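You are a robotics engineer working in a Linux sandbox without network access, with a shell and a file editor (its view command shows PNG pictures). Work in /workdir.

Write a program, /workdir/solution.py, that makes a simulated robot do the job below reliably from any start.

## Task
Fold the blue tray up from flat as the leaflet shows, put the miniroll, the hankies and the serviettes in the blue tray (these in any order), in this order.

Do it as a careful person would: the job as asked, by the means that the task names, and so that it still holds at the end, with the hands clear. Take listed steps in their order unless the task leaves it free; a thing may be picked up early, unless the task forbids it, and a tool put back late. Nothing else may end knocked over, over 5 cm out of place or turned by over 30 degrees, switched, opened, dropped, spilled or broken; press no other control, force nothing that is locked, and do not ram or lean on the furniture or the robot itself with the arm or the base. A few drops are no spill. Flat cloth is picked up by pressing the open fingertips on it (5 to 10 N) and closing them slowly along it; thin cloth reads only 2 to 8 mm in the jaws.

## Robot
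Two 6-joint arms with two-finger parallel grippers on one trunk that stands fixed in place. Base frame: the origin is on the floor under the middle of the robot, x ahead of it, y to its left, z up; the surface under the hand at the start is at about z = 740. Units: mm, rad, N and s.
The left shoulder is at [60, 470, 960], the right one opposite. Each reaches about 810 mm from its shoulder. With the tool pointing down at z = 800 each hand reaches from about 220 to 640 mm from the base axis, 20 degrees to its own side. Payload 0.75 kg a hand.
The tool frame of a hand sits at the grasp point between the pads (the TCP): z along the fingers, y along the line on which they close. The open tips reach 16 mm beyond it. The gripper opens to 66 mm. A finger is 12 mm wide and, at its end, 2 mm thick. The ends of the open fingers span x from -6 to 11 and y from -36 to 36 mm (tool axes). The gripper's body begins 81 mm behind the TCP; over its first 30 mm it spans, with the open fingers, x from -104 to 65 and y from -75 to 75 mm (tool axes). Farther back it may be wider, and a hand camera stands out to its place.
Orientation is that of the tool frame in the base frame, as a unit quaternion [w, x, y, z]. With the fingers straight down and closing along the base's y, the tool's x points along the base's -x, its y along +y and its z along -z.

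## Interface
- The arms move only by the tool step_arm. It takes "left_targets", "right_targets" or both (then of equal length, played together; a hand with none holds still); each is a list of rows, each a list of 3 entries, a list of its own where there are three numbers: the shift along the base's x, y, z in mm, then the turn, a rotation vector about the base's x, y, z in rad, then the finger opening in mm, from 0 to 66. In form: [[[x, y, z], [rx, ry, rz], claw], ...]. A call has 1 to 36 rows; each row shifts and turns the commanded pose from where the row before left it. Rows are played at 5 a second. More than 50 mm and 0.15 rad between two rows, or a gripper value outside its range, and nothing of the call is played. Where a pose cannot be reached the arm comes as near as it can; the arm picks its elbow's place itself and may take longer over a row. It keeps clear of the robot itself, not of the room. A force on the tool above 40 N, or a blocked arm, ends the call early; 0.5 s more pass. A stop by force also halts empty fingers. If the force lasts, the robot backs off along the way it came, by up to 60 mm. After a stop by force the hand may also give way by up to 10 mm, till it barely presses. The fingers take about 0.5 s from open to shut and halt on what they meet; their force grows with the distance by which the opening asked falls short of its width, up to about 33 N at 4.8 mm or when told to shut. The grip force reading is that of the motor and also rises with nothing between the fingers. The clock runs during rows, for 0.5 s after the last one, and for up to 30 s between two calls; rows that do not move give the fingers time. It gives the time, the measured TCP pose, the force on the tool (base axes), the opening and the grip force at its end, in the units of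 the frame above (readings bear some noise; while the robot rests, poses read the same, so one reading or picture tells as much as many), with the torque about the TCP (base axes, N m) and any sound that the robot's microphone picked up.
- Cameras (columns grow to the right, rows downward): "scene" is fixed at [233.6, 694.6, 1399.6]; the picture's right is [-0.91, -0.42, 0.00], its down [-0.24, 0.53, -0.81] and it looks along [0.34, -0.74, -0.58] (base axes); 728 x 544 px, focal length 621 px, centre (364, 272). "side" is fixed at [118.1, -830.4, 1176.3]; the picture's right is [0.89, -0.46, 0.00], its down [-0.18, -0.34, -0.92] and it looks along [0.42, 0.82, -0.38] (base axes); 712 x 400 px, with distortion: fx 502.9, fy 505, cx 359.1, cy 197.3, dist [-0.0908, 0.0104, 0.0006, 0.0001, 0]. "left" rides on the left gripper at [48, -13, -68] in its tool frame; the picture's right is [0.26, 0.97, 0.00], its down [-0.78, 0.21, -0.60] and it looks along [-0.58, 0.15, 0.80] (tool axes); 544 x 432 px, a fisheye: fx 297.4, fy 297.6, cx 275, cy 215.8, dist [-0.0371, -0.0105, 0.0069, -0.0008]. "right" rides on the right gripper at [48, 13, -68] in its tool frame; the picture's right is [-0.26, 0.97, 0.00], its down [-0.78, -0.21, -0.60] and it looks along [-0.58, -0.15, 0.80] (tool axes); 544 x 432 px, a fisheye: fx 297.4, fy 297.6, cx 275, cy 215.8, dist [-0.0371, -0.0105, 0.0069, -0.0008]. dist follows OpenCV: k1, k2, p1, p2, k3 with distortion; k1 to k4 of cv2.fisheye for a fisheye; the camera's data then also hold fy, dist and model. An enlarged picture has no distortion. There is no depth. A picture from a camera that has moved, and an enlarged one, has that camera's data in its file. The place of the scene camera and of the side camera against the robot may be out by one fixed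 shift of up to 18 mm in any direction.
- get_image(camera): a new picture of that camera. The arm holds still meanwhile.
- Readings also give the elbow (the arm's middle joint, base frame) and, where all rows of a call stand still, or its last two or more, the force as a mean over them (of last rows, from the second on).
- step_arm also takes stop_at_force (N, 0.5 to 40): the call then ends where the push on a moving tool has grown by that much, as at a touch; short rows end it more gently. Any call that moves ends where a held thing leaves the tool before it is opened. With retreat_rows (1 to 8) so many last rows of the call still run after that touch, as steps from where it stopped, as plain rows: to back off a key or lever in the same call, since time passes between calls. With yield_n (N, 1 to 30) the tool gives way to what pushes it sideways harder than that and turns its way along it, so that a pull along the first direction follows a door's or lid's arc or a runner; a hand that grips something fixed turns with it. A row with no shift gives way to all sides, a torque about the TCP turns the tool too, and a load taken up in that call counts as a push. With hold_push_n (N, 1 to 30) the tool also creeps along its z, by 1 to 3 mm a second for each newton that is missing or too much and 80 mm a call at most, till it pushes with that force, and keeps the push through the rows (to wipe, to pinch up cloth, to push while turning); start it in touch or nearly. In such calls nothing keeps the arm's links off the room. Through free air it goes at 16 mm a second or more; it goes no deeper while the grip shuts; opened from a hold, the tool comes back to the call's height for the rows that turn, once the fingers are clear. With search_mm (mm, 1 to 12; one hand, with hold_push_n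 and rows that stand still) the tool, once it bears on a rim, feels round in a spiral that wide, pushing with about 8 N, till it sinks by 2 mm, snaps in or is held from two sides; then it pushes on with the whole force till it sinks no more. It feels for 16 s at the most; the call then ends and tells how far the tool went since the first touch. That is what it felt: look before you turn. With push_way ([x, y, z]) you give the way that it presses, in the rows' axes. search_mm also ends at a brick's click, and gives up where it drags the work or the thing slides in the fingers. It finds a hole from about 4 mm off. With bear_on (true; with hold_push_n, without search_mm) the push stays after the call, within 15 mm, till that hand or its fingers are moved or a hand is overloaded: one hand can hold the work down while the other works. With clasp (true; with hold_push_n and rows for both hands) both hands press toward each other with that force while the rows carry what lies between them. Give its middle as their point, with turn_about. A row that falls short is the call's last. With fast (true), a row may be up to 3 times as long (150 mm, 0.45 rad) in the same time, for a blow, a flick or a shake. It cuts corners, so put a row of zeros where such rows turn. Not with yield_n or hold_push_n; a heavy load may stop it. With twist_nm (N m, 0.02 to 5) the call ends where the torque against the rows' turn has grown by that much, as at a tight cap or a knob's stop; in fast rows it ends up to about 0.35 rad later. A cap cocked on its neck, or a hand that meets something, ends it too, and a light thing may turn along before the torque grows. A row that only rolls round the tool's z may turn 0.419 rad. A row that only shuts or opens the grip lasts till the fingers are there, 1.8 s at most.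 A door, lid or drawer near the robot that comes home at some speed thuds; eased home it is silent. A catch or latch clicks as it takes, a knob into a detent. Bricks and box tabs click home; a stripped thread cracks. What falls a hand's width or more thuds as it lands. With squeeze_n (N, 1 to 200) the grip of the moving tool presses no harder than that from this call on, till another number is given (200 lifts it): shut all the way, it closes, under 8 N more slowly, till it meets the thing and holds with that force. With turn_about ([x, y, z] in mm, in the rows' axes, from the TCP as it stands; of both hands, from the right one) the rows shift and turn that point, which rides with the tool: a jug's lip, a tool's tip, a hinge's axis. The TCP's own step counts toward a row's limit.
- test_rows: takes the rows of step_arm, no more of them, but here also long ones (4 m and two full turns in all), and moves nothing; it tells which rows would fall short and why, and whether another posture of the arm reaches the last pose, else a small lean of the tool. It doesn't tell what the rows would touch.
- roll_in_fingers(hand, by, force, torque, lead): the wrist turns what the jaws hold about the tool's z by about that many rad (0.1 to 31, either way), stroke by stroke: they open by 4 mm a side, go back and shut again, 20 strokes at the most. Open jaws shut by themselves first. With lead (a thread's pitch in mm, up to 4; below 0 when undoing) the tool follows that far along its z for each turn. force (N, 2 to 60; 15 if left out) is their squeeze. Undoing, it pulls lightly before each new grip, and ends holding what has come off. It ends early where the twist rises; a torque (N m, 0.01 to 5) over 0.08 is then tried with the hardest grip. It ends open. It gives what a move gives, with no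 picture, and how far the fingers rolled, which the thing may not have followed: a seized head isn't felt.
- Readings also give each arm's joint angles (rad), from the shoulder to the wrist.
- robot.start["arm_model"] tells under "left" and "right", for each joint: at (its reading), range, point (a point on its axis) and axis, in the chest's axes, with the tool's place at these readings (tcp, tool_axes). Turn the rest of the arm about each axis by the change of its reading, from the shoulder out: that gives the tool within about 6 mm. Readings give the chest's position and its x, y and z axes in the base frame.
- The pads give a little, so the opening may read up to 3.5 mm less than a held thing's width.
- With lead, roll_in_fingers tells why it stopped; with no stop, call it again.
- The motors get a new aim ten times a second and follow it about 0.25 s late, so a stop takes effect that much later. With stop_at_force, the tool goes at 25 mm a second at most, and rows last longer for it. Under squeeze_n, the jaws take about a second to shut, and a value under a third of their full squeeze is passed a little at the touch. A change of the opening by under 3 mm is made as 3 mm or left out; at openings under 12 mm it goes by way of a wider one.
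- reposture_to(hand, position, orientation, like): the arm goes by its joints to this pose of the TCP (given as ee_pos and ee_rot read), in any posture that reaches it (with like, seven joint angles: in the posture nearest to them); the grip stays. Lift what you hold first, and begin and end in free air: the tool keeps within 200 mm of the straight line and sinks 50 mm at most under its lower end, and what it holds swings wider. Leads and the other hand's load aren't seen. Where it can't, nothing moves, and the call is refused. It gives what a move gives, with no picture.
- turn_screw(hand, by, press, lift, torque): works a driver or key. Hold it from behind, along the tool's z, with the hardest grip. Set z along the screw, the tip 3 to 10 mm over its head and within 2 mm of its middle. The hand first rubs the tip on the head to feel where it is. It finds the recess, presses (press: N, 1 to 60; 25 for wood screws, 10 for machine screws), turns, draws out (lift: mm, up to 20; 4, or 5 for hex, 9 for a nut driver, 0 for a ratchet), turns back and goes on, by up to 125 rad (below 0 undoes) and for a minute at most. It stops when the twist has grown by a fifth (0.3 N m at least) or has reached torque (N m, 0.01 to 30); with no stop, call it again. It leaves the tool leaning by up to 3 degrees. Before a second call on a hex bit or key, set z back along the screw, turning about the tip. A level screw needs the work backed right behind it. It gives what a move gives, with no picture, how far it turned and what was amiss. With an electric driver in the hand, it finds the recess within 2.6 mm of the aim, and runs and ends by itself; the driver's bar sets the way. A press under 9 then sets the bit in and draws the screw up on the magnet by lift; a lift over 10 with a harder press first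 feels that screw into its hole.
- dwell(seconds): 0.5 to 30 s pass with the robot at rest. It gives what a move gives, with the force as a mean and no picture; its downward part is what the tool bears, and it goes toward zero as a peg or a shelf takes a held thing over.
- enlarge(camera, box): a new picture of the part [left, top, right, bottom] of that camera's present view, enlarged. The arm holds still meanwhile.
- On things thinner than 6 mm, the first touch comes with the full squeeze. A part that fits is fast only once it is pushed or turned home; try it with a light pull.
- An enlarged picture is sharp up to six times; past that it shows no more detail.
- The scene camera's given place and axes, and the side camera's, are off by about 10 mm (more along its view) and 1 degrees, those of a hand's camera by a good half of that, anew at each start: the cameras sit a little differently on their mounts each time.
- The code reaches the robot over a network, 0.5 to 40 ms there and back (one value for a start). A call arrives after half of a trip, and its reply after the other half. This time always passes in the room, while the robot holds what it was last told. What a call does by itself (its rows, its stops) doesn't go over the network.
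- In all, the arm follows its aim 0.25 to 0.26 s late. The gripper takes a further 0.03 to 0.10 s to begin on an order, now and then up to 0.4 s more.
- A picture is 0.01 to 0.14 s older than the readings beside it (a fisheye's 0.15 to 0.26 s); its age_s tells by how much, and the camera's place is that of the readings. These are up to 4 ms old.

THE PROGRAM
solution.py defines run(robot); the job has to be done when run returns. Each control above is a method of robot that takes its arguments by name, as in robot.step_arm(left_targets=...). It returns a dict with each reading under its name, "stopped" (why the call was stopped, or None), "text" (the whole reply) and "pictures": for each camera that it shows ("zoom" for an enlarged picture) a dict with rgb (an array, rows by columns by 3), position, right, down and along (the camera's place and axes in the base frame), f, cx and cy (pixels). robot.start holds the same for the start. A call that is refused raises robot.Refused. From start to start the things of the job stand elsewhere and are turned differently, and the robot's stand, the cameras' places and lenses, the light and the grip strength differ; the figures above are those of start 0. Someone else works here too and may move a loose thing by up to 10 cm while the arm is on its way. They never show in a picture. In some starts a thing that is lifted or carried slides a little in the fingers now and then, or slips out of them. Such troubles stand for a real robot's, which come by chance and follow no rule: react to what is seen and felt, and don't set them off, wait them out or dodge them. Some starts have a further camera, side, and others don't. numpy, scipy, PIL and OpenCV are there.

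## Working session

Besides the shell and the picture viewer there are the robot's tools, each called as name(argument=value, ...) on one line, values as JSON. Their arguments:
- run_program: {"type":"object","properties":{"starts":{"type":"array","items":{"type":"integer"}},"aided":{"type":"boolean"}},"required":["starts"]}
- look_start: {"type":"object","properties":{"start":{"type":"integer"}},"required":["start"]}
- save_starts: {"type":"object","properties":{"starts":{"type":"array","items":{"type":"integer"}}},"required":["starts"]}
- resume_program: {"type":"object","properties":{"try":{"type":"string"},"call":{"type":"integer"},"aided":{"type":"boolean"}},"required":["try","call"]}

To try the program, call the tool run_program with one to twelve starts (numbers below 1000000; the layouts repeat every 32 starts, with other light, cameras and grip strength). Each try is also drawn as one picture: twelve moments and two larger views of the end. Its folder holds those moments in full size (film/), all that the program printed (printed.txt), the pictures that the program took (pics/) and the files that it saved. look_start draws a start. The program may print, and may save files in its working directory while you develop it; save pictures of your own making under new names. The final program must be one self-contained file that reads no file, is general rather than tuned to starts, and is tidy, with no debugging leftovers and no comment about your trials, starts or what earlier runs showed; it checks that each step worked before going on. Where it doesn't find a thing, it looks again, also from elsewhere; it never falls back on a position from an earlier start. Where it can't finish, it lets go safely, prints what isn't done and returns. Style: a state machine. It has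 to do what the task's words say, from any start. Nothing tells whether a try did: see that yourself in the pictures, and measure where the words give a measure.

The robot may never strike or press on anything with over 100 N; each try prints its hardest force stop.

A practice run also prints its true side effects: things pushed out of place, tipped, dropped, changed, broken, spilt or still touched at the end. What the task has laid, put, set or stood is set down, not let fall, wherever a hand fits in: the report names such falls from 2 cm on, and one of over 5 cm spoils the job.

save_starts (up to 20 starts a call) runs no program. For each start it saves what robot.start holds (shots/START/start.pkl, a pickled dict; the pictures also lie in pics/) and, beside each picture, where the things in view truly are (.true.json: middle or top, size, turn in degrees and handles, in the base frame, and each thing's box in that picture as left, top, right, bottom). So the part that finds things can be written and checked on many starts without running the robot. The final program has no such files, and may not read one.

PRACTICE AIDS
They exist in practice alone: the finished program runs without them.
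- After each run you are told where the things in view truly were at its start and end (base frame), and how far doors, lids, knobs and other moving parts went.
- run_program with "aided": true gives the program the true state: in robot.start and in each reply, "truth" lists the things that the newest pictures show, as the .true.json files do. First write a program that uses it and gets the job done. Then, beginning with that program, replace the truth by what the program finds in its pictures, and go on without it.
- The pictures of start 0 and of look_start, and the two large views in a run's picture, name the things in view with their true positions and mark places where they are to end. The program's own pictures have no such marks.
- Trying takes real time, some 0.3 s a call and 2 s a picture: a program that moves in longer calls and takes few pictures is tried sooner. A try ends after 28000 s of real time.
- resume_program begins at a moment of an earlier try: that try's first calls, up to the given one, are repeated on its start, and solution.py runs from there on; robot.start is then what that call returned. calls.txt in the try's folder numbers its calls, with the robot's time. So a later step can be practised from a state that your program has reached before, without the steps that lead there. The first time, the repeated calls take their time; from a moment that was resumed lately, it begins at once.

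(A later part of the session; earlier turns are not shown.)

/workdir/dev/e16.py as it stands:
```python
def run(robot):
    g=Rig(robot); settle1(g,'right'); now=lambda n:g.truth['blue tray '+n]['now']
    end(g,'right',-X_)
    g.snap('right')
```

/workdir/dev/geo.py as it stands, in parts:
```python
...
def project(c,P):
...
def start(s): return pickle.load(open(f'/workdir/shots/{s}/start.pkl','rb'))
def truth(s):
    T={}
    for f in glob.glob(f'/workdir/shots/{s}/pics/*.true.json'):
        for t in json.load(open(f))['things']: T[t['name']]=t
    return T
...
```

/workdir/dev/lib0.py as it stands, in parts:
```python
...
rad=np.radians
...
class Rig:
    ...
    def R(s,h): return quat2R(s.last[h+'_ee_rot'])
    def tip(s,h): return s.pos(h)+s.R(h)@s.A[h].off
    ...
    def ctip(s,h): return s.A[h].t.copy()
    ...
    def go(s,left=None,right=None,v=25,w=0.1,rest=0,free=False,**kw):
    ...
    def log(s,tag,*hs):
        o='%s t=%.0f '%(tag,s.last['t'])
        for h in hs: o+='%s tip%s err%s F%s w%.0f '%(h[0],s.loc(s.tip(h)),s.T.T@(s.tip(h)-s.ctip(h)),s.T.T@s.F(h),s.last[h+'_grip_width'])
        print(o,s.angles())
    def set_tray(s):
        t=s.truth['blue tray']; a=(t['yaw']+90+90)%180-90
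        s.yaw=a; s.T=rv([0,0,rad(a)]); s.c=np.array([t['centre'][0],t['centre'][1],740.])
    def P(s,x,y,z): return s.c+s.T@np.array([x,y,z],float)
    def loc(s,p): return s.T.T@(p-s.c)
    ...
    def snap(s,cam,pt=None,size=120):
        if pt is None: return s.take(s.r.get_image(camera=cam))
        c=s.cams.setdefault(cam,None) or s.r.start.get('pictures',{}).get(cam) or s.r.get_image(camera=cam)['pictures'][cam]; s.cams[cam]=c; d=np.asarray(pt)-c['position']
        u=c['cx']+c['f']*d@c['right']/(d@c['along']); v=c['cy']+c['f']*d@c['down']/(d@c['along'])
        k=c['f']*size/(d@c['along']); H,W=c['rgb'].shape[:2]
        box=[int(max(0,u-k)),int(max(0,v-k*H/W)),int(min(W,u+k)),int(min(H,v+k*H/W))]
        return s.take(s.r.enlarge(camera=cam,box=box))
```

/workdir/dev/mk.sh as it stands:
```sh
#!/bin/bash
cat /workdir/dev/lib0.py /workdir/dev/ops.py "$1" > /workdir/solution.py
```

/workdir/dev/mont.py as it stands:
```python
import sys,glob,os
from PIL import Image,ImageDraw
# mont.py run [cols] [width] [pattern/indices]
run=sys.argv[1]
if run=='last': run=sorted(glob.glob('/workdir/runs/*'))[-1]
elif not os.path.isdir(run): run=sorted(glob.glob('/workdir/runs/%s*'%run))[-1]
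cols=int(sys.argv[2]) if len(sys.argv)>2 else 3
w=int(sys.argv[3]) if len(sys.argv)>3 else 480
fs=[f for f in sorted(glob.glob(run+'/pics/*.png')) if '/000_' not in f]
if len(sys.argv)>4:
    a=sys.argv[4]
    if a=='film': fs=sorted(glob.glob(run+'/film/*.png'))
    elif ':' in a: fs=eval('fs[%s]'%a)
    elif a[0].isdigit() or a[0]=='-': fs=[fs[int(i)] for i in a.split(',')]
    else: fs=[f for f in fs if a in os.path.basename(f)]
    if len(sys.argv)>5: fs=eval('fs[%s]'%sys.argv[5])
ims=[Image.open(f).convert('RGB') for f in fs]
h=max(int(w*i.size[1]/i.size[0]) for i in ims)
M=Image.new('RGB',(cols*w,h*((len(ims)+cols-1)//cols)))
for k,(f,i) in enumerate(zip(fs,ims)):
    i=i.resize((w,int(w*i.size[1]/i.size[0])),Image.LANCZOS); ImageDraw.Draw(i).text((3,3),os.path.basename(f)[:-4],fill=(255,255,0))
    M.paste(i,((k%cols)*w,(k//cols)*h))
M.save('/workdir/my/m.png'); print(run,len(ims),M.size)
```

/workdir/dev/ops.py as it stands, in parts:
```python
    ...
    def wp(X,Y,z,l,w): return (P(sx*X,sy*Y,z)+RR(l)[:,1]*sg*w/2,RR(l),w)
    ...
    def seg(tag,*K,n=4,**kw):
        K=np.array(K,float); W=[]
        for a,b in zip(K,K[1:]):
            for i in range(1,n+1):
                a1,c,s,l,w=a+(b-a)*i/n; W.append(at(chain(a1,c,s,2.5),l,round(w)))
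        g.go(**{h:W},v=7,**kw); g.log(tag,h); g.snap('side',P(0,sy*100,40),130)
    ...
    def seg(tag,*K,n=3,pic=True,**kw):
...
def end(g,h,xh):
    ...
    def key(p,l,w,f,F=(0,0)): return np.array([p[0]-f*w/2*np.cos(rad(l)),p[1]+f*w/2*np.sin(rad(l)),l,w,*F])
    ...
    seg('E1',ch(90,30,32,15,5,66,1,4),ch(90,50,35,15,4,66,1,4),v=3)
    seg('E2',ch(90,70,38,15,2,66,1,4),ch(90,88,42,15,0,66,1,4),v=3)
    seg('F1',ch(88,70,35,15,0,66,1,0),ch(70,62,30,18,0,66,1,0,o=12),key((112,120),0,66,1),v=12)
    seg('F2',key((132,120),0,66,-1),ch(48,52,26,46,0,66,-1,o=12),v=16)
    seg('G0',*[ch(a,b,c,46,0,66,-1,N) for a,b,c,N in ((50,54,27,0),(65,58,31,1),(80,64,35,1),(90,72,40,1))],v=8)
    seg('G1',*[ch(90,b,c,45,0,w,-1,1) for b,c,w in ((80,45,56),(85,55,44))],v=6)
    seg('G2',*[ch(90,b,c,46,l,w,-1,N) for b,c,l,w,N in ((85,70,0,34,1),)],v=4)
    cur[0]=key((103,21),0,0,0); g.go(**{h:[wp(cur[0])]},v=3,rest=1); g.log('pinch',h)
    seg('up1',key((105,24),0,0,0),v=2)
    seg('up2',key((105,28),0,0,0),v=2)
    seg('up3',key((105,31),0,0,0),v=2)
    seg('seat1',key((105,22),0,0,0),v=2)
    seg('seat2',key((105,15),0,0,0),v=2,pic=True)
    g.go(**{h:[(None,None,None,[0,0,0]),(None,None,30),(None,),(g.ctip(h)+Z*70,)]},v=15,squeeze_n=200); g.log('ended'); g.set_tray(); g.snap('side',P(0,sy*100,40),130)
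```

resume_program(try="039_start0", call=144, aided=true)

```text
start 0: the program ran to its end; ended at 306 s after 27 calls; force stops 0; side effects: smp tray is still touched; picture: runs/044_start0/film.png
truly, at the start (base frame, mm): blue tray middle [428.0, -38.0, 741.0], turned -92.0 degrees; miniroll middle [532.0, 359.0, 789.0], turned -37.0 degrees; blue tray inside top [432.0, -38.0, 743.0], turned -92.0 degrees; hankies middle [681.0, -271.0, 753.0], turned 89.0 degrees; serviettes middle [589.0, -413.0, 758.0], turned 93.0 degrees; blue tray left front ear middle [338.0, 101.0, 741.0], turned to 0.0 degrees (shut 90.0, open 0.0); blue tray right wall top middle [421.0, -212.0, 741.0], turned to 0.0 degrees (shut 90.0, open 0.0); blue tray right front ear middle [326.0, -168.0, 741.0], turned to 0.0 degrees (shut 90.0, open 0.0); blue tray right outer wall middle [422.0, -177.0, 741.0], turned to 0.0 degrees (shut 90.0, open 0.0); blue tray left wall top middle [436.0, 137.0, 741.0], turned to 0.0 degrees (shut 90.0, open 0.0); blue tray right inner wall middle [419.0, -247.0, 741.0], turned to 0.0 degrees (shut 90.0, open 0.0); blue tray left outer wall middle [434.0, 102.0, 741.0], turned to 0.0 degrees (shut 90.0, open 0.0); blue tray left inner wall middle [437.0, 171.0, 741.0], turned to 0.0 degrees (shut 90.0, open 0.0); blue tray front wall middle [330.0, -33.0, 741.0], turned to 0.0 degrees (shut 90.0, open 0.0); blue tray right back ear middle [519.0, -176.0, 741.0], turned to 0.0 degrees (shut 90.0, open 0.0); blue tray left back ear middle [531.0, 93.0, 741.0], turned to 0.0 degrees (shut 90.0, open 0.0)
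truly, at the end (base frame, mm): blue tray middle [399.0, -38.0, 741.0], turned -94.0 degrees; miniroll middle [532.0, 359.0, 789.0], turned -37.0 degrees; blue tray inside top [403.0, -39.0, 743.0], turned -94.0 degrees; hankies middle [681.0, -271.0, 753.0], turned 89.0 degrees; serviettes middle [589.0, -413.0, 758.0], turned 93.0 degrees; blue tray right inner wall middle [391.0, -154.0, 804.0], turned to 63.7 degrees (shut 90.0, open 0.0); blue tray right wall top middle [389.0, -185.0, 794.0], turned to 53.0 degrees (shut 90.0, open 0.0); blue tray left outer wall middle [409.0, 101.0, 742.0], turned to 0.7 degrees (shut 90.0, open 0.0); blue tray right back ear middle [430.0, -146.0, 773.0], turned to 88.9 degrees (shut 90.0, open 0.0); blue tray right outer wall middle [391.0, -166.0, 766.0], turned to 51.5 degrees (shut 90.0, open 0.0); blue tray right front ear middle [355.0, -141.0, 773.0], turned to 89.0 degrees (shut 90.0, open 0.0); blue tray back wall middle [467.0, -43.0, 773.0], turned to 88.3 degrees (shut 90.0, open 0.0); blue tray left back ear middle [492.0, 85.0, 771.0], turned to -33.8 degrees (shut 90.0, open 0.0); blue tray front wall middle [332.0, -34.0, 773.0], turned to 88.4 degrees (shut 90.0, open 0.0); blue tray left wall top middle [412.0, 136.0, 742.0], turned to -0.0 degrees (shut 90.0, open 0.0); blue tray left front ear middle [329.0, 99.0, 771.0], turned to -23.6 degrees (shut 90.0, open 0.0)
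truly, parts that move: blue tray left front ear turns from 90 (shut) to 0 (open) degrees: 0 at the start, -23.7 to 0 on the way, -23.6 at the end; blue tray right wall top turns from 90 (shut) to 0 (open) degrees: 0 at the start, 0 to 98.7 on the way, 53 at the end; blue tray right front ear turns from 90 (shut) to 0 (open) degrees: 0 at the start, 0 to 93.8 on the way, 89 at the end; blue tray right outer wall turns from 90 (shut) to 0 (open) degrees: 0 at the start, 0 to 90.5 on the way, 51.5 at the end; blue tray left wall top turns from 90 (shut) to 0 (open) degrees: 0 at the start, 0 to 0 on the way, -0 at the end; blue tray right inner wall turns from 90 (shut) to 0 (open) degrees: 0 at the start, 0 to 111.3 on the way, 63.7 at the end; blue tray left outer wall turns from 90 (shut) to 0 (open) degrees: 0 at the start, 0 to 0.8 on the way, 0.7 at the end; blue tray left inner wall turns from 90 (shut) to 0 (open) degrees: 0 at the start, -0.1 to 0 on the way, -0.1 at the end
.5 rwt=64.8 riw=32.6 | [400.0, -38.0, 741.0] -94.0 t0
E2 t=287 r tip[ -1.2 -58.4  53.9] err[-1.2 -2.8 -3. ] F[-6.2 -3.1 10.3] w66  fw=88.4 bw=88.3 lfe=-23.7 lbe=-33.8 rfe=89.5 rbe=89.5 row=88.6 rwt=98.7 riw=37.5 | [400.0, -38.0, 741.0] -94.0 t0
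F1 t=289 r tip[  3.4 -78.1 114.8] err[ 3.4  0.9 -5.2] F[ 1.9  0.5 -5.2] w66  fw=88.4 bw=88.3 lfe=-23.7 lbe=-33.8 rfe=89.4 rbe=89.4 row=49.2 rwt=50.6 riw=17.1 | [400.0, -38.0, 741.0] -94.0 t0
F2 t=291 r tip[  -1.4 -165.4   95.3] err[-1.4 -0.3 -3.8] F[0.3 1.1 3.4] w66  fw=88.4 bw=88.3 lfe=-23.6 lbe=-33.8 rfe=89.4 rbe=89.4 row=49.2 rwt=50.5 riw=17.1 | [400.0, -38.0, 741.0] -94.0 t0
G0 t=294 r tip[  2.4 -91.   47.6] err[ 2.4  0.5 -4. ] F[-5.1 -6.8  2.2] w66  fw=88.4 bw=88.3 lfe=-23.6 lbe=-33.8 rfe=89.8 rbe=89.8 row=89.6 rwt=87.5 riw=26.0 | [400.0, -38.0, 741.0] -94.0 t0
G1 t=296 r tip[ -0.2 -95.3  28.3] err[-0.2 -2.4 -3.8] F[0.7 2.7 3.8] w44  fw=88.4 bw=88.3 lfe=-23.6 lbe=-33.8 rfe=89.5 rbe=89.5 row=88.6 rwt=97.2 riw=46.2 | [400.0, -38.0, 741.0] -94.0 t0
G2 t=297 r tip[ -0.3 -98.7  21.6] err[-0.3 -1.6 -2.7] F[2.2 3.7 4.6] w34  fw=88.4 bw=88.3 lfe=-23.6 lbe=-33.8 rfe=89.5 rbe=89.5 row=89.0 rwt=98.5 riw=57.8 | [400.0, -38.0, 741.0] -94.0 t0
pinch t=298 r tip[   0.8 -104.4   21. ] err[ 0.8 -1.4  0. ] F[3.1 4.3 3.4] w8  fw=88.4 bw=88.3 lfe=-23.6 lbe=-33.8 rfe=89.8 rbe=89.8 row=90.3 rwt=69.0 riw=111.0 | [400.0, -38.0, 741.0] -94.0 t0
up1 t=299 r tip[   0.7 -104.6   21.2] err[ 0.7  0.4 -2.8] F[ 8.2 10.5 -4.4] w8  fw=88.4 bw=88.3 lfe=-23.6 lbe=-33.8 rfe=89.6 rbe=89.6 row=90.0 rwt=69.3 riw=110.8 | [400.0, -38.0, 741.0] -94.0 t0
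up2 t=300 r tip[  -0.2 -104.8   21.6] err[-0.2  0.2 -6.4] F[  6.1   9.7 -11.1] w8  fw=88.4 bw=88.3 lfe=-23.6 lbe=-33.8 rfe=89.6 rbe=89.6 row=90.0 rwt=69.2 riw=110.8 | [400.0, -38.0, 742.0] -94.0 t0
up3 t=301 r tip[  -1.8 -105.    23.3] err[-1.8  0.  -7.7] F[  2.3   4.9 -11.1] w8  fw=88.4 bw=88.3 lfe=-23.6 lbe=-33.8 rfe=89.6 rbe=89.6 row=90.0 rwt=68.8 riw=111.2 | [399.0, -38.0, 742.0] -94.0 t0
seat1 t=302 r tip[  -1.3 -105.    21.3] err[-1.3 -0.  -0.7] F[-4.6 -3.7 11.1] w8  fw=88.4 bw=88.3 lfe=-23.6 lbe=-33.8 rfe=89.7 rbe=89.7 row=90.1 rwt=68.8 riw=111.3 | [399.0, -38.0, 741.0] -94.0 t0
seat2 t=304 r tip[  -1.  -104.8   21.1] err[-1.   0.2  6.1] F[-3.9 -3.1 22.2] w8  fw=88.4 bw=88.3 lfe=-23.6 lbe=-33.8 rfe=89.9 rbe=89.9 row=90.3 rwt=68.7 riw=111.3 | [399.0, -38.0, 741.0] -94.0 t0
ended t=306  fw=88.4 bw=88.3 lfe=-23.6 lbe=-33.8 rfe=89.0 rbe=88.9 row=51.5 rwt=53.0 riw=63.7 | [399.0, -38.0, 741.0] -94.0 t0
```

```bash
cd /workdir; python3 dev/mont.py last 3 560; grep -n -i "click\|sound" runs/044_start0/printed.txt | head; python3 - <<'E'
import json,glob
for f in glob.glob('/workdir/shots/0/pics/*scene.true.json'):
    for t in json.load(open(f))['things']:
        if 'right' in t['name'] or t['name'] in('blue tray','blue tray inside','blue tray front wall'): print({k:v for k,v in t.items() if k!='box'})
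E
```

```text
/workdir/runs/044_start0 4 (1680, 888)
{'name': 'blue tray', 'centre': [428.0, -38.0, 741.0], 'size': [216.0, 133.0, 3.0], 'yaw': -92.0, 'tilt': 0, 'foot_top_z': [740.0, 743.0]}
{'name': 'blue tray inside', 'top': [432.0, -38.0, 743.0], 'size': [172.0, 106.0], 'yaw': -92.0}
{'name': 'blue tray right wall top', 'centre': [421.0, -212.0, 741.0], 'moves': 'turns', 'axis': [-1.0, 0.04, 0.0], 'pivot': [421.0, -209.0, 741.0], 'now': 0.0, 'shut_open': [90.0, 0.0]}
{'name': 'blue tray right front ear', 'centre': [326.0, -168.0, 741.0], 'handles': [[329.0, -193.0, 741.0]], 'moves': 'turns', 'axis': [-1.0, 0.04, 0.0], 'pivot': [325.0, -138.0, 741.0], 'now': 0.0, 'shut_open': [90.0, 0.0]}
{'name': 'blue tray right outer wall', 'centre': [422.0, -177.0, 741.0], 'moves': 'turns', 'axis': [-1.0, 0.04, 0.0], 'pivot': [424.0, -146.0, 741.0], 'now': 0.0, 'shut_open': [90.0, 0.0]}
{'name': 'blue tray right inner wall', 'centre': [419.0, -247.0, 741.0], 'handles': [[418.0, -270.0, 741.0]], 'moves': 'turns', 'axis': [-1.0, 0.04, 0.0], 'pivot': [421.0, -216.0, 741.0], 'now': 0.0, 'shut_open': [90.0, 0.0]}
{'name': 'blue tray front wall', 'centre': [330.0, -33.0, 741.0], 'moves': 'turns', 'axis': [0.04, 1.0, 0.0], 'pivot': [362.0, -35.0, 741.0], 'now': 0.0, 'shut_open': [90.0, 0.0]}
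{'name': 'blue tray right back ear', 'centre': [519.0, -176.0, 741.0], 'handles': [[514.0, -201.0, 741.0]], 'moves': 'turns', 'axis': [-1.0, 0.04, 0.0], 'pivot': [522.0, -147.0, 741.0], 'now': 0.0, 'shut_open': [90.0, 0.0]}
```

View /workdir/my/m.png

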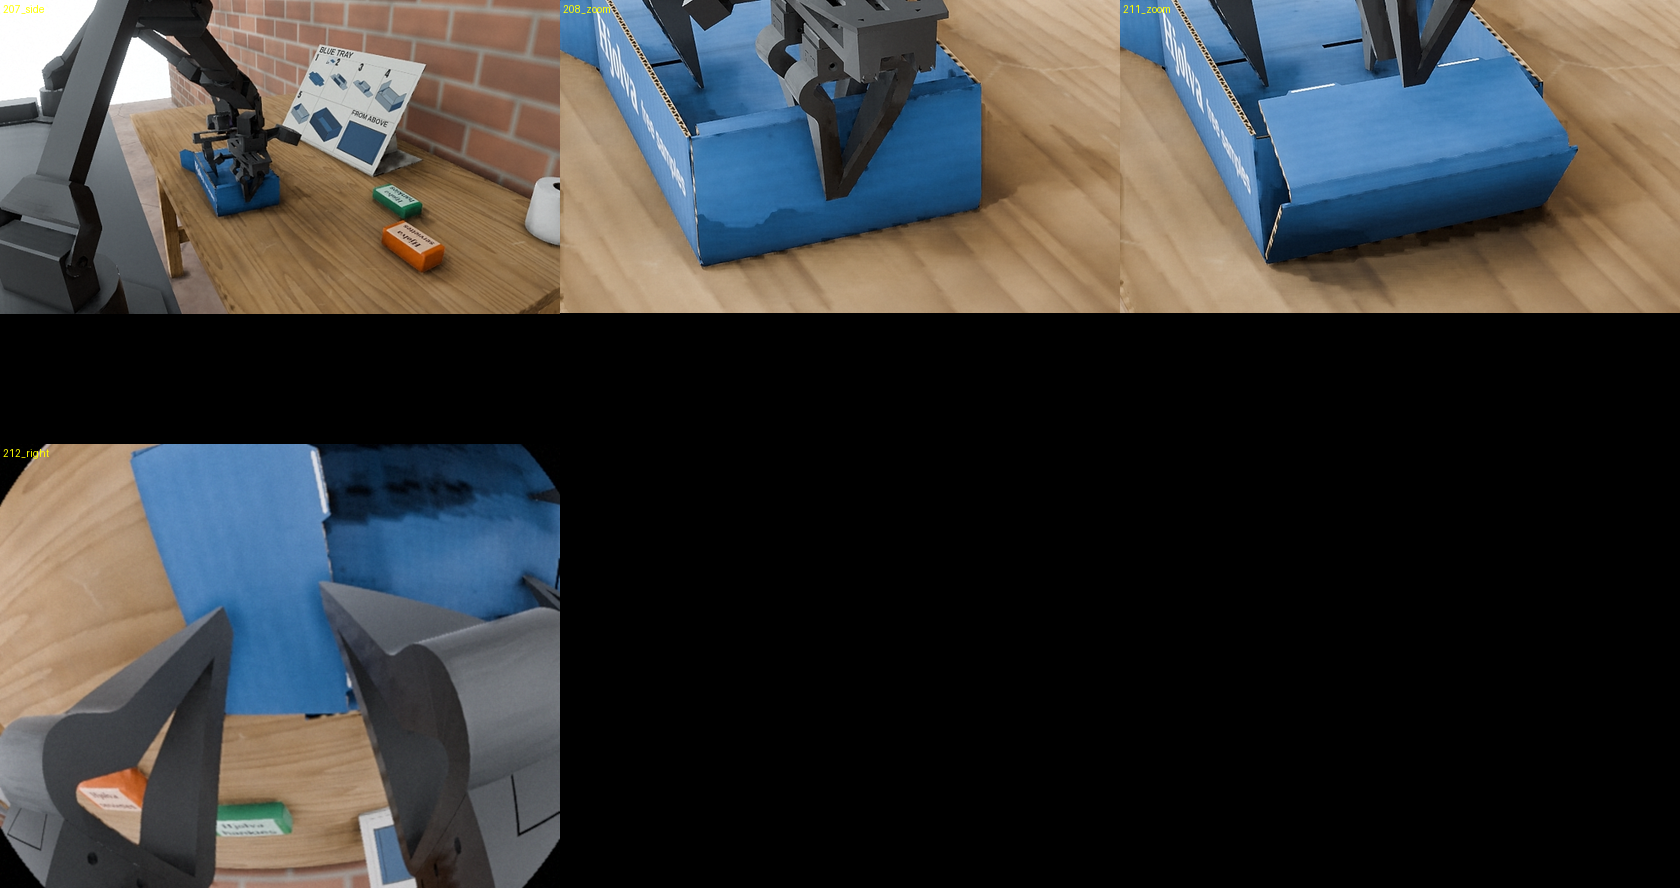

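```bash
cd /workdir
python3 - <<'E'
s=open('/workdir/dev/ops.py').read()
j=s.rindex("    seg('up1'")
s=s[:j]+"""    h2=lambda:g.truth['blue tray %s wall top'%h]['now']
    for n in (15,8,4,2):
        g.go(**{h:[(P(0,sy*105,21),),(None,),(None,)]},squeeze_n=n); g.log('sq%d ff%.0f'%(n,g.last[h+'_finger_force']),h)
    for n in (4,8,14):
        g.go(**{h:[(g.ctip(h)-Z*5,),(None,)]},v=2,squeeze_n=n); g.log('drag%d'%n,h)
    z=g.loc(g.tip(h))[2]
    if h2()<85:
        g.go(**{h:[(P(0,sy*105,z+1),)]},squeeze_n=25)
        for l in (5,10,15,20):
            k=key((100.8,z-l/5),-l,8+(65-z)*np.sin(rad(l)),-1,(0,-4)); k[3]=0
            g.go(**{h:[wp(k)]},w=.03); g.log('roll%d q%s'%(l,g.last[h+'_ft_torque']),h)
            if h2()>88: break
    g.snap('side',P(0,sy*100,40),130)
    for n in (8,3): g.go(**{h:[(None,None,None,[0,0,0]),(None,)]},squeeze_n=n); g.log('ease',h)
    g.go(**{h:[(None,None,g.last[h+'_grip_width']+6)]},squeeze_n=200); g.log('open',h)
    g.go(**{h:[(None,None,36),(None,),(g.ctip(h)+Z*80,)]},v=15); g.log('ended'); g.set_tray(); g.snap('side',P(0,sy*100,40),130)
"""
open('/workdir/dev/ops.py','w').write(s)
E
bash dev/mk.sh dev/e16.py
```

```text
(no output)
```

resume_program(try="039_start0", call=144, aided=true)

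```text
start 0: the program ran to its end; ended at 318 s after 37 calls; force stops 0; side effects: smp tray is still touched; picture: runs/045_start0/film.png
truly, at the start (base frame, mm): blue tray middle [428.0, -38.0, 741.0], turned -92.0 degrees; miniroll middle [532.0, 359.0, 789.0], turned -37.0 degrees; blue tray inside top [432.0, -38.0, 743.0], turned -92.0 degrees; hankies middle [681.0, -271.0, 753.0], turned 89.0 degrees; serviettes middle [589.0, -413.0, 758.0], turned 93.0 degrees; blue tray left front ear middle [338.0, 101.0, 741.0], turned to 0.0 degrees (shut 90.0, open 0.0); blue tray right wall top middle [421.0, -212.0, 741.0], turned to 0.0 degrees (shut 90.0, open 0.0); blue tray right front ear middle [326.0, -168.0, 741.0], turned to 0.0 degrees (shut 90.0, open 0.0); blue tray right outer wall middle [422.0, -177.0, 741.0], turned to 0.0 degrees (shut 90.0, open 0.0); blue tray left wall top middle [436.0, 137.0, 741.0], turned to 0.0 degrees (shut 90.0, open 0.0); blue tray right inner wall middle [419.0, -247.0, 741.0], turned to 0.0 degrees (shut 90.0, open 0.0); blue tray left outer wall middle [434.0, 102.0, 741.0], turned to 0.0 degrees (shut 90.0, open 0.0); blue tray left inner wall middle [437.0, 171.0, 741.0], turned to 0.0 degrees (shut 90.0, open 0.0); blue tray front wall middle [330.0, -33.0, 741.0], turned to 0.0 degrees (shut 90.0, open 0.0); blue tray right back ear middle [519.0, -176.0, 741.0], turned to 0.0 degrees (shut 90.0, open 0.0); blue tray left back ear middle [531.0, 93.0, 741.0], turned to 0.0 degrees (shut 90.0, open 0.0)
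truly, at the end (base frame, mm): blue tray middle [401.0, -38.0, 741.0], turned -93.0 degrees; miniroll middle [532.0, 359.0, 789.0], turned -37.0 degrees; blue tray inside top [405.0, -38.0, 743.0], turned -93.0 degrees; hankies middle [681.0, -271.0, 753.0], turned 89.0 degrees; serviettes middle [589.0, -413.0, 758.0], turned 93.0 degrees; blue tray right wall top middle [395.0, -143.0, 805.0], turned to 83.6 degrees (shut 90.0, open 0.0); blue tray right inner wall middle [396.0, -139.0, 774.0], turned to 95.7 degrees (shut 90.0, open 0.0); blue tray right outer wall middle [395.0, -146.0, 773.0], turned to 89.6 degrees (shut 90.0, open 0.0); blue tray left outer wall middle [409.0, 102.0, 742.0], turned to 0.8 degrees (shut 90.0, open 0.0); blue tray right front ear middle [358.0, -141.0, 773.0], turned to 89.6 degrees (shut 90.0, open 0.0); blue tray back wall middle [469.0, -42.0, 773.0], turned to 88.0 degrees (shut 90.0, open 0.0); blue tray left back ear middle [492.0, 87.0, 771.0], turned to -33.8 degrees (shut 90.0, open 0.0); blue tray front wall middle [334.0, -34.0, 773.0], turned to 88.1 degrees (shut 90.0, open 0.0); blue tray left wall top middle [411.0, 137.0, 742.0], turned to -0.0 degrees (shut 90.0, open 0.0); blue tray left front ear middle [329.0, 98.0, 771.0], turned to -23.6 degrees (shut 90.0, open 0.0); blue tray left inner wall middle [413.0, 171.0, 743.0], turned to -0.1 degrees (shut 90.0, open 0.0)
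truly, parts that move: blue tray left front ear turns from 90 (shut) to 0 (open) degrees: 0 at the start, -23.7 to 0 on the way, -23.6 at the end; blue tray right wall top turns from 90 (shut) to 0 (open) degrees: 0 at the start, 0 to 98.7 on the way, 83.6 at the end; blue tray right front ear turns from 90 (shut) to 0 (open) degrees: 0 at the start, 0 to 93.8 on the way, 89.6 at the end; blue tray right outer wall turns from 90 (shut) to 0 (open) degrees: 0 at the start, 0 to 90.5 on the way, 89.6 at the end; blue tray left wall top turns from 90 (shut) to 0 (open) degrees: 0 at the start, 0 to 0 on the way, -0 at the end; blue tray right inner wall turns from 90 (shut) to 0 (open) degrees: 0 at the start, 0 to 108.8 on the way, 95.7 at the end; blue tray left outer wall turns from 90 (shut) to 0 (open) degrees: 0 at the start, 0 to 0.8 on the way, 0.8 at the end; blue tray left inner wall turns from 90 (shut) to 0 (open) degrees: 0 at the start, -0.1 to 0 on the way, -0.1 at the end
23.6 lbe=-33.8 rfe=89.6 rbe=89.6 row=89.8 rwt=77.2 riw=103.1 | [401.0, -38.0, 741.0] -93.0 t0
sq2 ff5 t=302 r tip[   1.1 -104.5   19.9] err[ 1.1  0.5 -1.1] F[ 4.6  5.8 -1.3] w9  fw=87.9 bw=87.8 lfe=-23.6 lbe=-33.8 rfe=89.6 rbe=89.6 row=89.8 rwt=77.2 riw=103.0 | [401.0, -38.0, 741.0] -93.0 t0
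   !! heard: click, click
drag4 t=304 r tip[   0.4 -104.9   15.3] err[ 0.4  0.1 -0.7] F[-1.4 -0.9  7.2] w9  fw=87.9 bw=87.8 lfe=-23.6 lbe=-33.8 rfe=89.6 rbe=89.6 row=89.7 rwt=80.6 riw=99.7 | [401.0, -38.0, 741.0] -93.0 t0
drag8 t=305 r tip[   1.  -104.6   12. ] err[1.  0.4 1. ] F[0.3 1.  8.9] w9  fw=87.9 bw=87.8 lfe=-23.6 lbe=-33.8 rfe=89.6 rbe=89.6 row=89.7 rwt=80.6 riw=99.7 | [401.0, -38.0, 741.0] -93.0 t0
drag14 t=306 r tip[   1.1 -104.8    9.7] err[1.1 0.2 3.7] F[-4.5 -4.4 15. ] w9  fw=88.0 bw=87.9 lfe=-23.6 lbe=-33.8 rfe=89.6 rbe=89.6 row=90.0 rwt=80.7 riw=99.7 | [401.0, -38.0, 741.0] -93.0 t0
roll5 q[0.59, 0.18, -0.27] t=309 r tip[  -0.1 -105.4    8.8] err[-0.1  1.7 -0.5] F[-7.4 -7.4 14.8] w9  fw=88.0 bw=87.9 lfe=-23.6 lbe=-33.8 rfe=89.9 rbe=89.9 row=90.4 rwt=81.6 riw=98.8 | [400.0, -38.0, 741.0] -94.0 t0
roll10 q[2.33, -0.49, -0.29] t=310 r tip[   0.2 -106.7    7.9] err[ 0.2  2.8 -1.3] F[ -7.6 -10.6  11.5] w12  fw=88.0 bw=87.9 lfe=-23.6 lbe=-33.8 rfe=90.0 rbe=90.0 row=90.4 rwt=82.7 riw=97.8 | [400.0, -38.0, 741.0] -94.0 t0
roll15 q[2.41, -0.43, -0.26] t=311 r tip[   0.7 -108.7    7.2] err[ 0.7  2.9 -2.4] F[ -7.7 -10.7  11. ] w17  fw=88.1 bw=88.0 lfe=-23.6 lbe=-33.8 rfe=90.0 rbe=90.0 row=90.4 rwt=83.6 riw=96.8 | [401.0, -38.0, 741.0] -93.0 t0
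roll20 q[2.57, -0.49, -0.18] t=312 r tip[   1.  -110.9    6.1] err[ 1.   2.5 -4.2] F[ -8.5 -12.1  10.5] w22  fw=88.1 bw=88.0 lfe=-23.6 lbe=-33.8 rfe=90.0 rbe=90.0 row=90.4 rwt=83.9 riw=96.5 | [401.0, -38.0, 741.0] -93.0 t0
ease t=313 r tip[   1.1 -111.5    6. ] err[ 1.1  1.9 -4.3] F[-5.3 -7.6 -0.2] w24  fw=88.1 bw=88.0 lfe=-23.6 lbe=-33.8 rfe=90.0 rbe=90.0 row=90.4 rwt=83.9 riw=96.4 | [401.0, -38.0, 742.0] -93.0 t0
ease t=314 r tip[   1.1 -111.5    6. ] err[ 1.1  2.  -4.3] F[-4.6 -7.4 -0.3] w24  fw=88.1 bw=88.0 lfe=-23.6 lbe=-33.8 rfe=90.0 rbe=90.0 row=90.4 rwt=83.9 riw=96.4 | [401.0, -38.0, 741.0] -93.0 t0
open t=316 r tip[   1.9 -113.     7.5] err[ 1.9  0.4 -2.8] F[-0.8 -1.5  0.4] w30  fw=88.1 bw=88.0 lfe=-23.6 lbe=-33.8 rfe=89.6 rbe=89.6 row=89.6 rwt=83.6 riw=95.7 | [401.0, -38.0, 741.0] -93.0 t0
ended t=318  fw=88.1 bw=88.0 lfe=-23.6 lbe=-33.8 rfe=89.6 rbe=89.6 row=89.6 rwt=83.6 riw=95.7 | [401.0, -38.0, 741.0] -93.0 t0
```

```bash
cd /workdir; cat > dev/p.sh <<'E'
#!/bin/bash
# p.sh [tail N] : printed output of the last run, shortened
f=$(ls -d /workdir/runs/* | tail -1); [ -n "$2" ] && f=$(ls -d /workdir/runs/$2* | tail -1)
tail -${1:-40} $f/printed.txt | sed -E 's/lfe[=~][-0-9.]+ lbe[=~][-0-9.]+ //; s/ +/ /g; s/, 74[12].0\]/]/' | cut -c1-230
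E
chmod +x dev/p.sh; dev/p.sh 22
```

```text
F1 t=289 r tip[ 2.9 -78.3 114.3] err[ 2.9 0.7 -5.7] F[ 1.8 0.4 -5.2] w66 fw=88.3 bw=88.3 rfe=89.4 rbe=89.4 row=49.2 rwt=50.6 riw=17.2 | [400.0, -38.0] -94.0 t0
F2 t=291 r tip[ -1.4 -165.5 95.6] err[-1.4 -0.4 -3.5] F[0.4 1.1 3.4] w66 fw=88.3 bw=88.3 rfe=89.4 rbe=89.4 row=49.2 rwt=50.6 riw=17.2 | [400.0, -38.0] -94.0 t0
G0 t=294 r tip[ 1.8 -91.6 48.3] err[ 1.8 -0.1 -3.3] F[-4.8 -6.3 2.8] w66 fw=88.3 bw=88.3 rfe=89.8 rbe=89.8 row=90.0 rwt=87.2 riw=25.9 | [400.0, -38.0] -94.0 t0
G1 t=296 r tip[ -0.1 -95. 28.5] err[-0.1 -2.1 -3.6] F[0.3 2.2 4.6] w44 fw=88.3 bw=88.3 rfe=89.5 rbe=89.5 row=88.7 rwt=98.2 riw=44.7 | [400.0, -38.0] -94.0 t0
G2 t=297 r tip[ -0.2 -98.4 21.4] err[-0.2 -1.3 -2.9] F[2.2 3.7 4.5] w34 fw=88.3 bw=88.3 rfe=89.5 rbe=89.5 row=89.0 rwt=98.5 riw=57.8 | [400.0, -38.0] -94.0 t0
pinch t=298 r tip[ 1.1 -104.7 20.5] err[ 1.1 -1.7 -0.5] F[4.6 5.6 1.6] w8 fw=87.9 bw=87.8 rfe=89.7 rbe=89.7 row=90.0 rwt=71.4 riw=108.8 | [401.0, -38.0] -93.0 t0
sq15 ff18 t=299 r tip[ 1.1 -104.7 20.5] err[ 1.1 0.3 -0.5] F[5.5 6.8 1.1] w9 fw=87.9 bw=87.8 rfe=89.6 rbe=89.6 row=90.0 rwt=71.5 riw=108.6 | [401.0, -38.0] -93.0 t0
sq8 ff8 t=300 r tip[ 1.1 -104.7 20.4] err[ 1.1 0.3 -0.6] F[5.1 7. 0.3] w9 fw=87.9 bw=87.8 rfe=89.6 rbe=89.6 row=89.9 rwt=72.5 riw=107.6 | [401.0, -38.0] -93.0 t0
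sq4 ff5 t=301 r tip[ 1.1 -104.5 19.9] err[ 1.1 0.5 -1.1] F[5.4 6.6 0.3] w9 fw=87.9 bw=87.8 rfe=89.6 rbe=89.6 row=89.8 rwt=77.2 riw=103.1 | [401.0, -38.0] -93.0 t0
sq2 ff5 t=302 r tip[ 1.1 -104.5 19.9] err[ 1.1 0.5 -1.1] F[ 4.6 5.8 -1.3] w9 fw=87.9 bw=87.8 rfe=89.6 rbe=89.6 row=89.8 rwt=77.2 riw=103.0 | [401.0, -38.0] -93.0 t0
 !! heard: click, click
drag4 t=304 r tip[ 0.4 -104.9 15.3] err[ 0.4 0.1 -0.7] F[-1.4 -0.9 7.2] w9 fw=87.9 bw=87.8 rfe=89.6 rbe=89.6 row=89.7 rwt=80.6 riw=99.7 | [401.0, -38.0] -93.0 t0
drag8 t=305 r tip[ 1. -104.6 12. ] err[1. 0.4 1. ] F[0.3 1. 8.9] w9 fw=87.9 bw=87.8 rfe=89.6 rbe=89.6 row=89.7 rwt=80.6 riw=99.7 | [401.0, -38.0] -93.0 t0
drag14 t=306 r tip[ 1.1 -104.8 9.7] err[1.1 0.2 3.7] F[-4.5 -4.4 15. ] w9 fw=88.0 bw=87.9 rfe=89.6 rbe=89.6 row=90.0 rwt=80.7 riw=99.7 | [401.0, -38.0] -93.0 t0
roll5 q[0.59, 0.18, -0.27] t=309 r tip[ -0.1 -105.4 8.8] err[-0.1 1.7 -0.5] F[-7.4 -7.4 14.8] w9 fw=88.0 bw=87.9 rfe=89.9 rbe=89.9 row=90.4 rwt=81.6 riw=98.8 | [400.0, -38.0] -94.0 t0
roll10 q[2.33, -0.49, -0.29] t=310 r tip[ 0.2 -106.7 7.9] err[ 0.2 2.8 -1.3] F[ -7.6 -10.6 11.5] w12 fw=88.0 bw=87.9 rfe=90.0 rbe=90.0 row=90.4 rwt=82.7 riw=97.8 | [400.0, -38.0] -94.0 t0
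roll15 q[2.41, -0.43, -0.26] t=311 r tip[ 0.7 -108.7 7.2] err[ 0.7 2.9 -2.4] F[ -7.7 -10.7 11. ] w17 fw=88.1 bw=88.0 rfe=90.0 rbe=90.0 row=90.4 rwt=83.6 riw=96.8 | [401.0, -38.0] -93.0 t0
roll20 q[2.57, -0.49, -0.18] t=312 r tip[ 1. -110.9 6.1] err[ 1. 2.5 -4.2] F[ -8.5 -12.1 10.5] w22 fw=88.1 bw=88.0 rfe=90.0 rbe=90.0 row=90.4 rwt=83.9 riw=96.5 | [401.0, -38.0] -93.0 t0
ease t=313 r tip[ 1.1 -111.5 6. ] err[ 1.1 1.9 -4.3] F[-5.3 -7.6 -0.2] w24 fw=88.1 bw=88.0 rfe=90.0 rbe=90.0 row=90.4 rwt=83.9 riw=96.4 | [401.0, -38.0] -93.0 t0
ease t=314 r tip[ 1.1 -111.5 6. ] err[ 1.1 2. -4.3] F[-4.6 -7.4 -0.3] w24 fw=88.1 bw=88.0 rfe=90.0 rbe=90.0 row=90.4 rwt=83.9 riw=96.4 | [401.0, -38.0] -93.0 t0
open t=316 r tip[ 1.9 -113. 7.5] err[ 1.9 0.4 -2.8] F[-0.8 -1.5 0.4] w30 fw=88.1 bw=88.0 rfe=89.6 rbe=89.6 row=89.6 rwt=83.6 riw=95.7 | [401.0, -38.0] -93.0 t0
ended t=318 fw=88.1 bw=88.0 rfe=89.6 rbe=89.6 row=89.6 rwt=83.6 riw=95.7 | [401.0, -38.0] -93.0 t0
```

```bash
cd /workdir
python3 - <<'E'
import sys; sys.path.insert(0,'dev')
from geo import *
from PIL import Image
S=set()
for s in range(32):
    T=truth(s); S|={(n,tuple(t['size'])) for n,t in T.items() if 'size' in t}
print(sorted(S))
M=Image.new('RGB',(6*300,4*238))
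for k,s in enumerate((1,2,3,5,7,9,12,15,19,22,26,30)):
    p=start(s)['pictures']
    for j,c in enumerate(('left','right')):
        M.paste(Image.fromarray(p[c]['rgb']).resize((300,238)),((k%3*2+j)*300,k//3*238))
M.save('my/m.png')
print(start(1).keys()); print({k:(v if k!='rgb' else v.shape) for k,v in start(1)['pictures']['left'].items()})
print([ (s,list(start(s)['pictures'])) for s in range(32) if 'side' not in start(s)['pictures']].__len__())
E
```

```text
[('blue tray', (216.0, 133.0, 3.0)), ('blue tray inside', (172.0, 106.0)), ('hankies', (105.0, 50.0, 26.0)), ('miniroll', (52.0, 52.0, 98.0)), ('serviettes', (100.0, 52.0, 36.0))]
dict_keys(['stopped', 'text', 't', 'left_ee_pos', 'left_ee_rot', 'left_contact_force', 'left_ft_torque', 'left_grip_width', 'left_finger_force', 'left_joint angles', 'left_elbow', 'right_ee_pos', 'right_ee_rot', 'right_contact_force', 'right_ft_torque', 'right_grip_width', 'right_finger_force', 'right_joint angles', 'right_elbow', 'chest position', 'chest axes', 'pictures', 'arm_model'])
{'position': array([ 284.5,  109.8, 1050.8]), 'right': array([-0.2535,  0.9672,  0.0163]), 'down': array([0.7819, 0.195 , 0.5921]), 'along': array([ 0.5695,  0.1629, -0.8056]), 'f': 297.4, 'cx': 275.0, 'cy': 215.8, 'fy': 297.6, 'dist': array([-0.0371, -0.0105,  0.0069, -0.0008]), 'model': 'fisheye', 'age_s': 0.212, 'rgb': (432, 544, 3)}
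0
```

View /workdir/my/m.png

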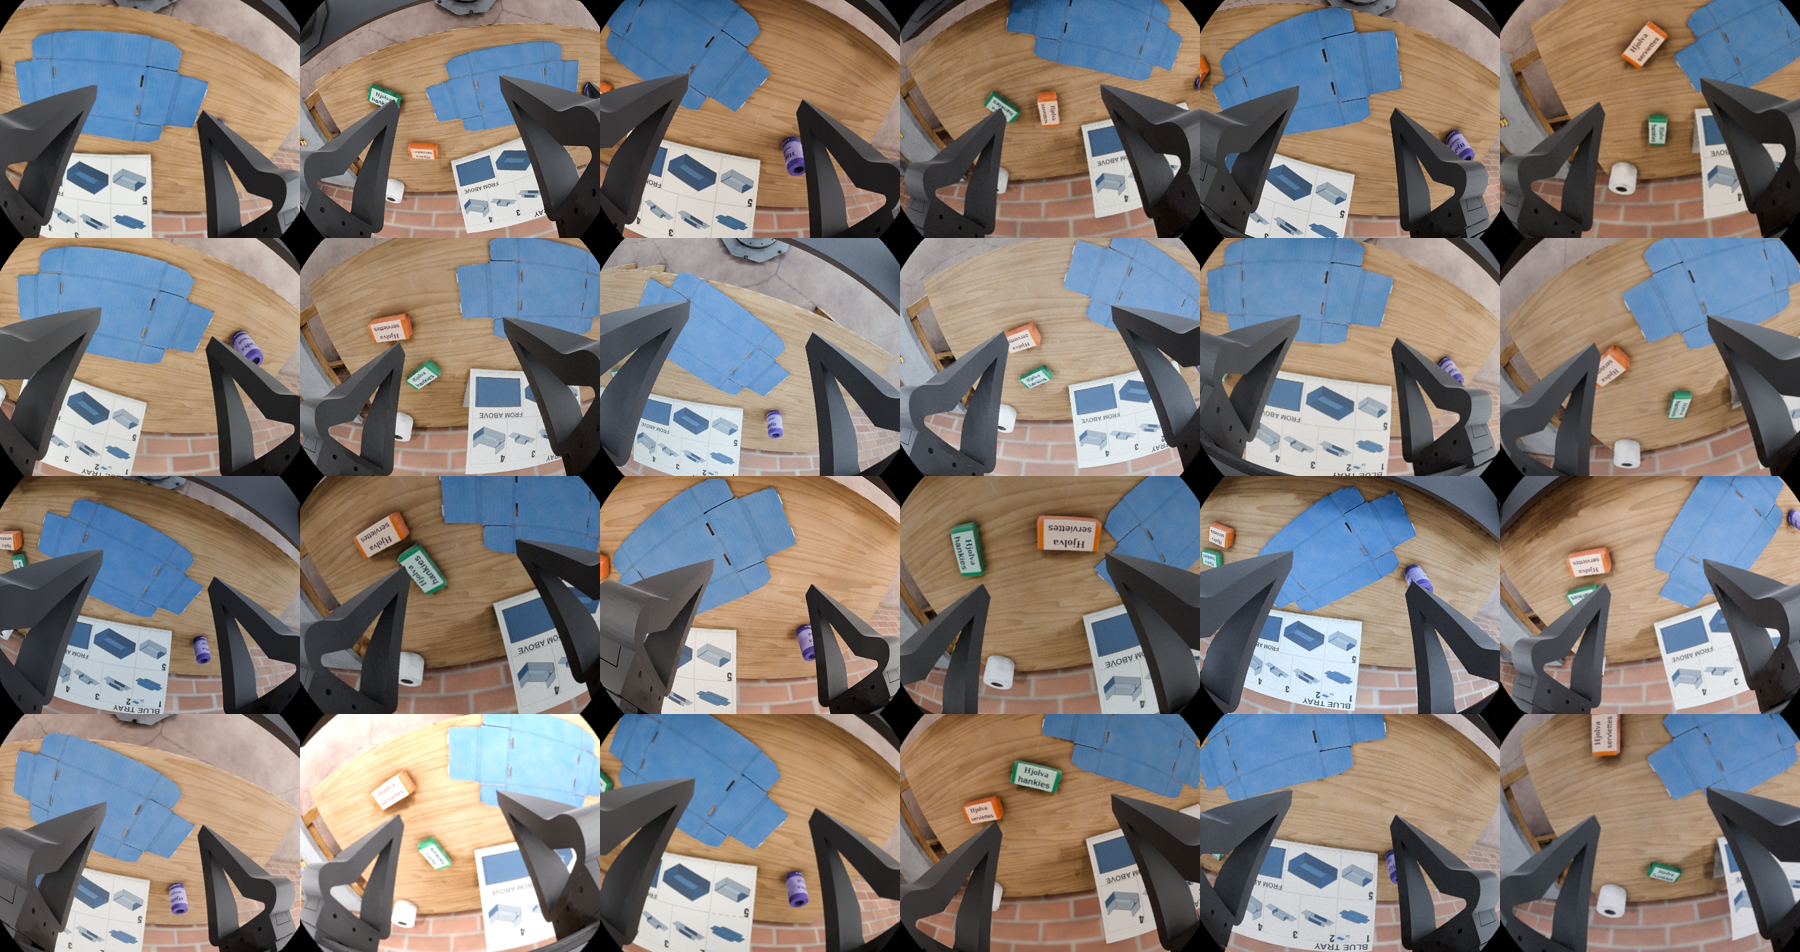

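```bash
cd /workdir; ls runs/018*/pics | grep png | head -30; python3 - <<'E'
import sys; sys.path.insert(0,'dev')
from geo import *
from PIL import Image
# tray-frame ortho from start hand cameras
def tor(c,T,s=0.4):
    a=np.radians((T['yaw']+180)%180-90); R=np.array([[np.cos(a),-np.sin(a)],[np.sin(a),np.cos(a)]])
    X,Y=np.meshgrid(np.arange(150,-150,-s),np.arange(260,-260,-s),indexing='ij')
    P=np.stack([X,Y],-1)@R.T+T['centre'][:2]
    uv=np.nan_to_num(project(c,np.dstack([P,np.full_like(X,742.8)])),nan=-9).astype(np.float32)
    return cv2.remap(np.ascontiguousarray(c['rgb']),uv[...,0],uv[...,1],cv2.INTER_CUBIC)
ims=[tor(start(s)['pictures'][c],truth(s)['blue tray']) for s,c in ((1,'left'),(5,'left'))]
for im in ims:
    for y in range(-250,251,50): cv2.line(im,(int((260-y)/.4),0),(int((260-y)/.4),10),(255,255,0))
    for x in range(-150,151,50): cv2.line(im,(0,int((150-x)/.4)),(10,int((150-x)/.4)),(255,255,0))
Image.fromarray(np.vstack(ims)).save('my/m.png')
E
```

```text
000_left.png
000_right.png
000_scene.png
000_side.png
002_zoom.png
005_zoom.png
007_zoom.png
010_zoom.png
```

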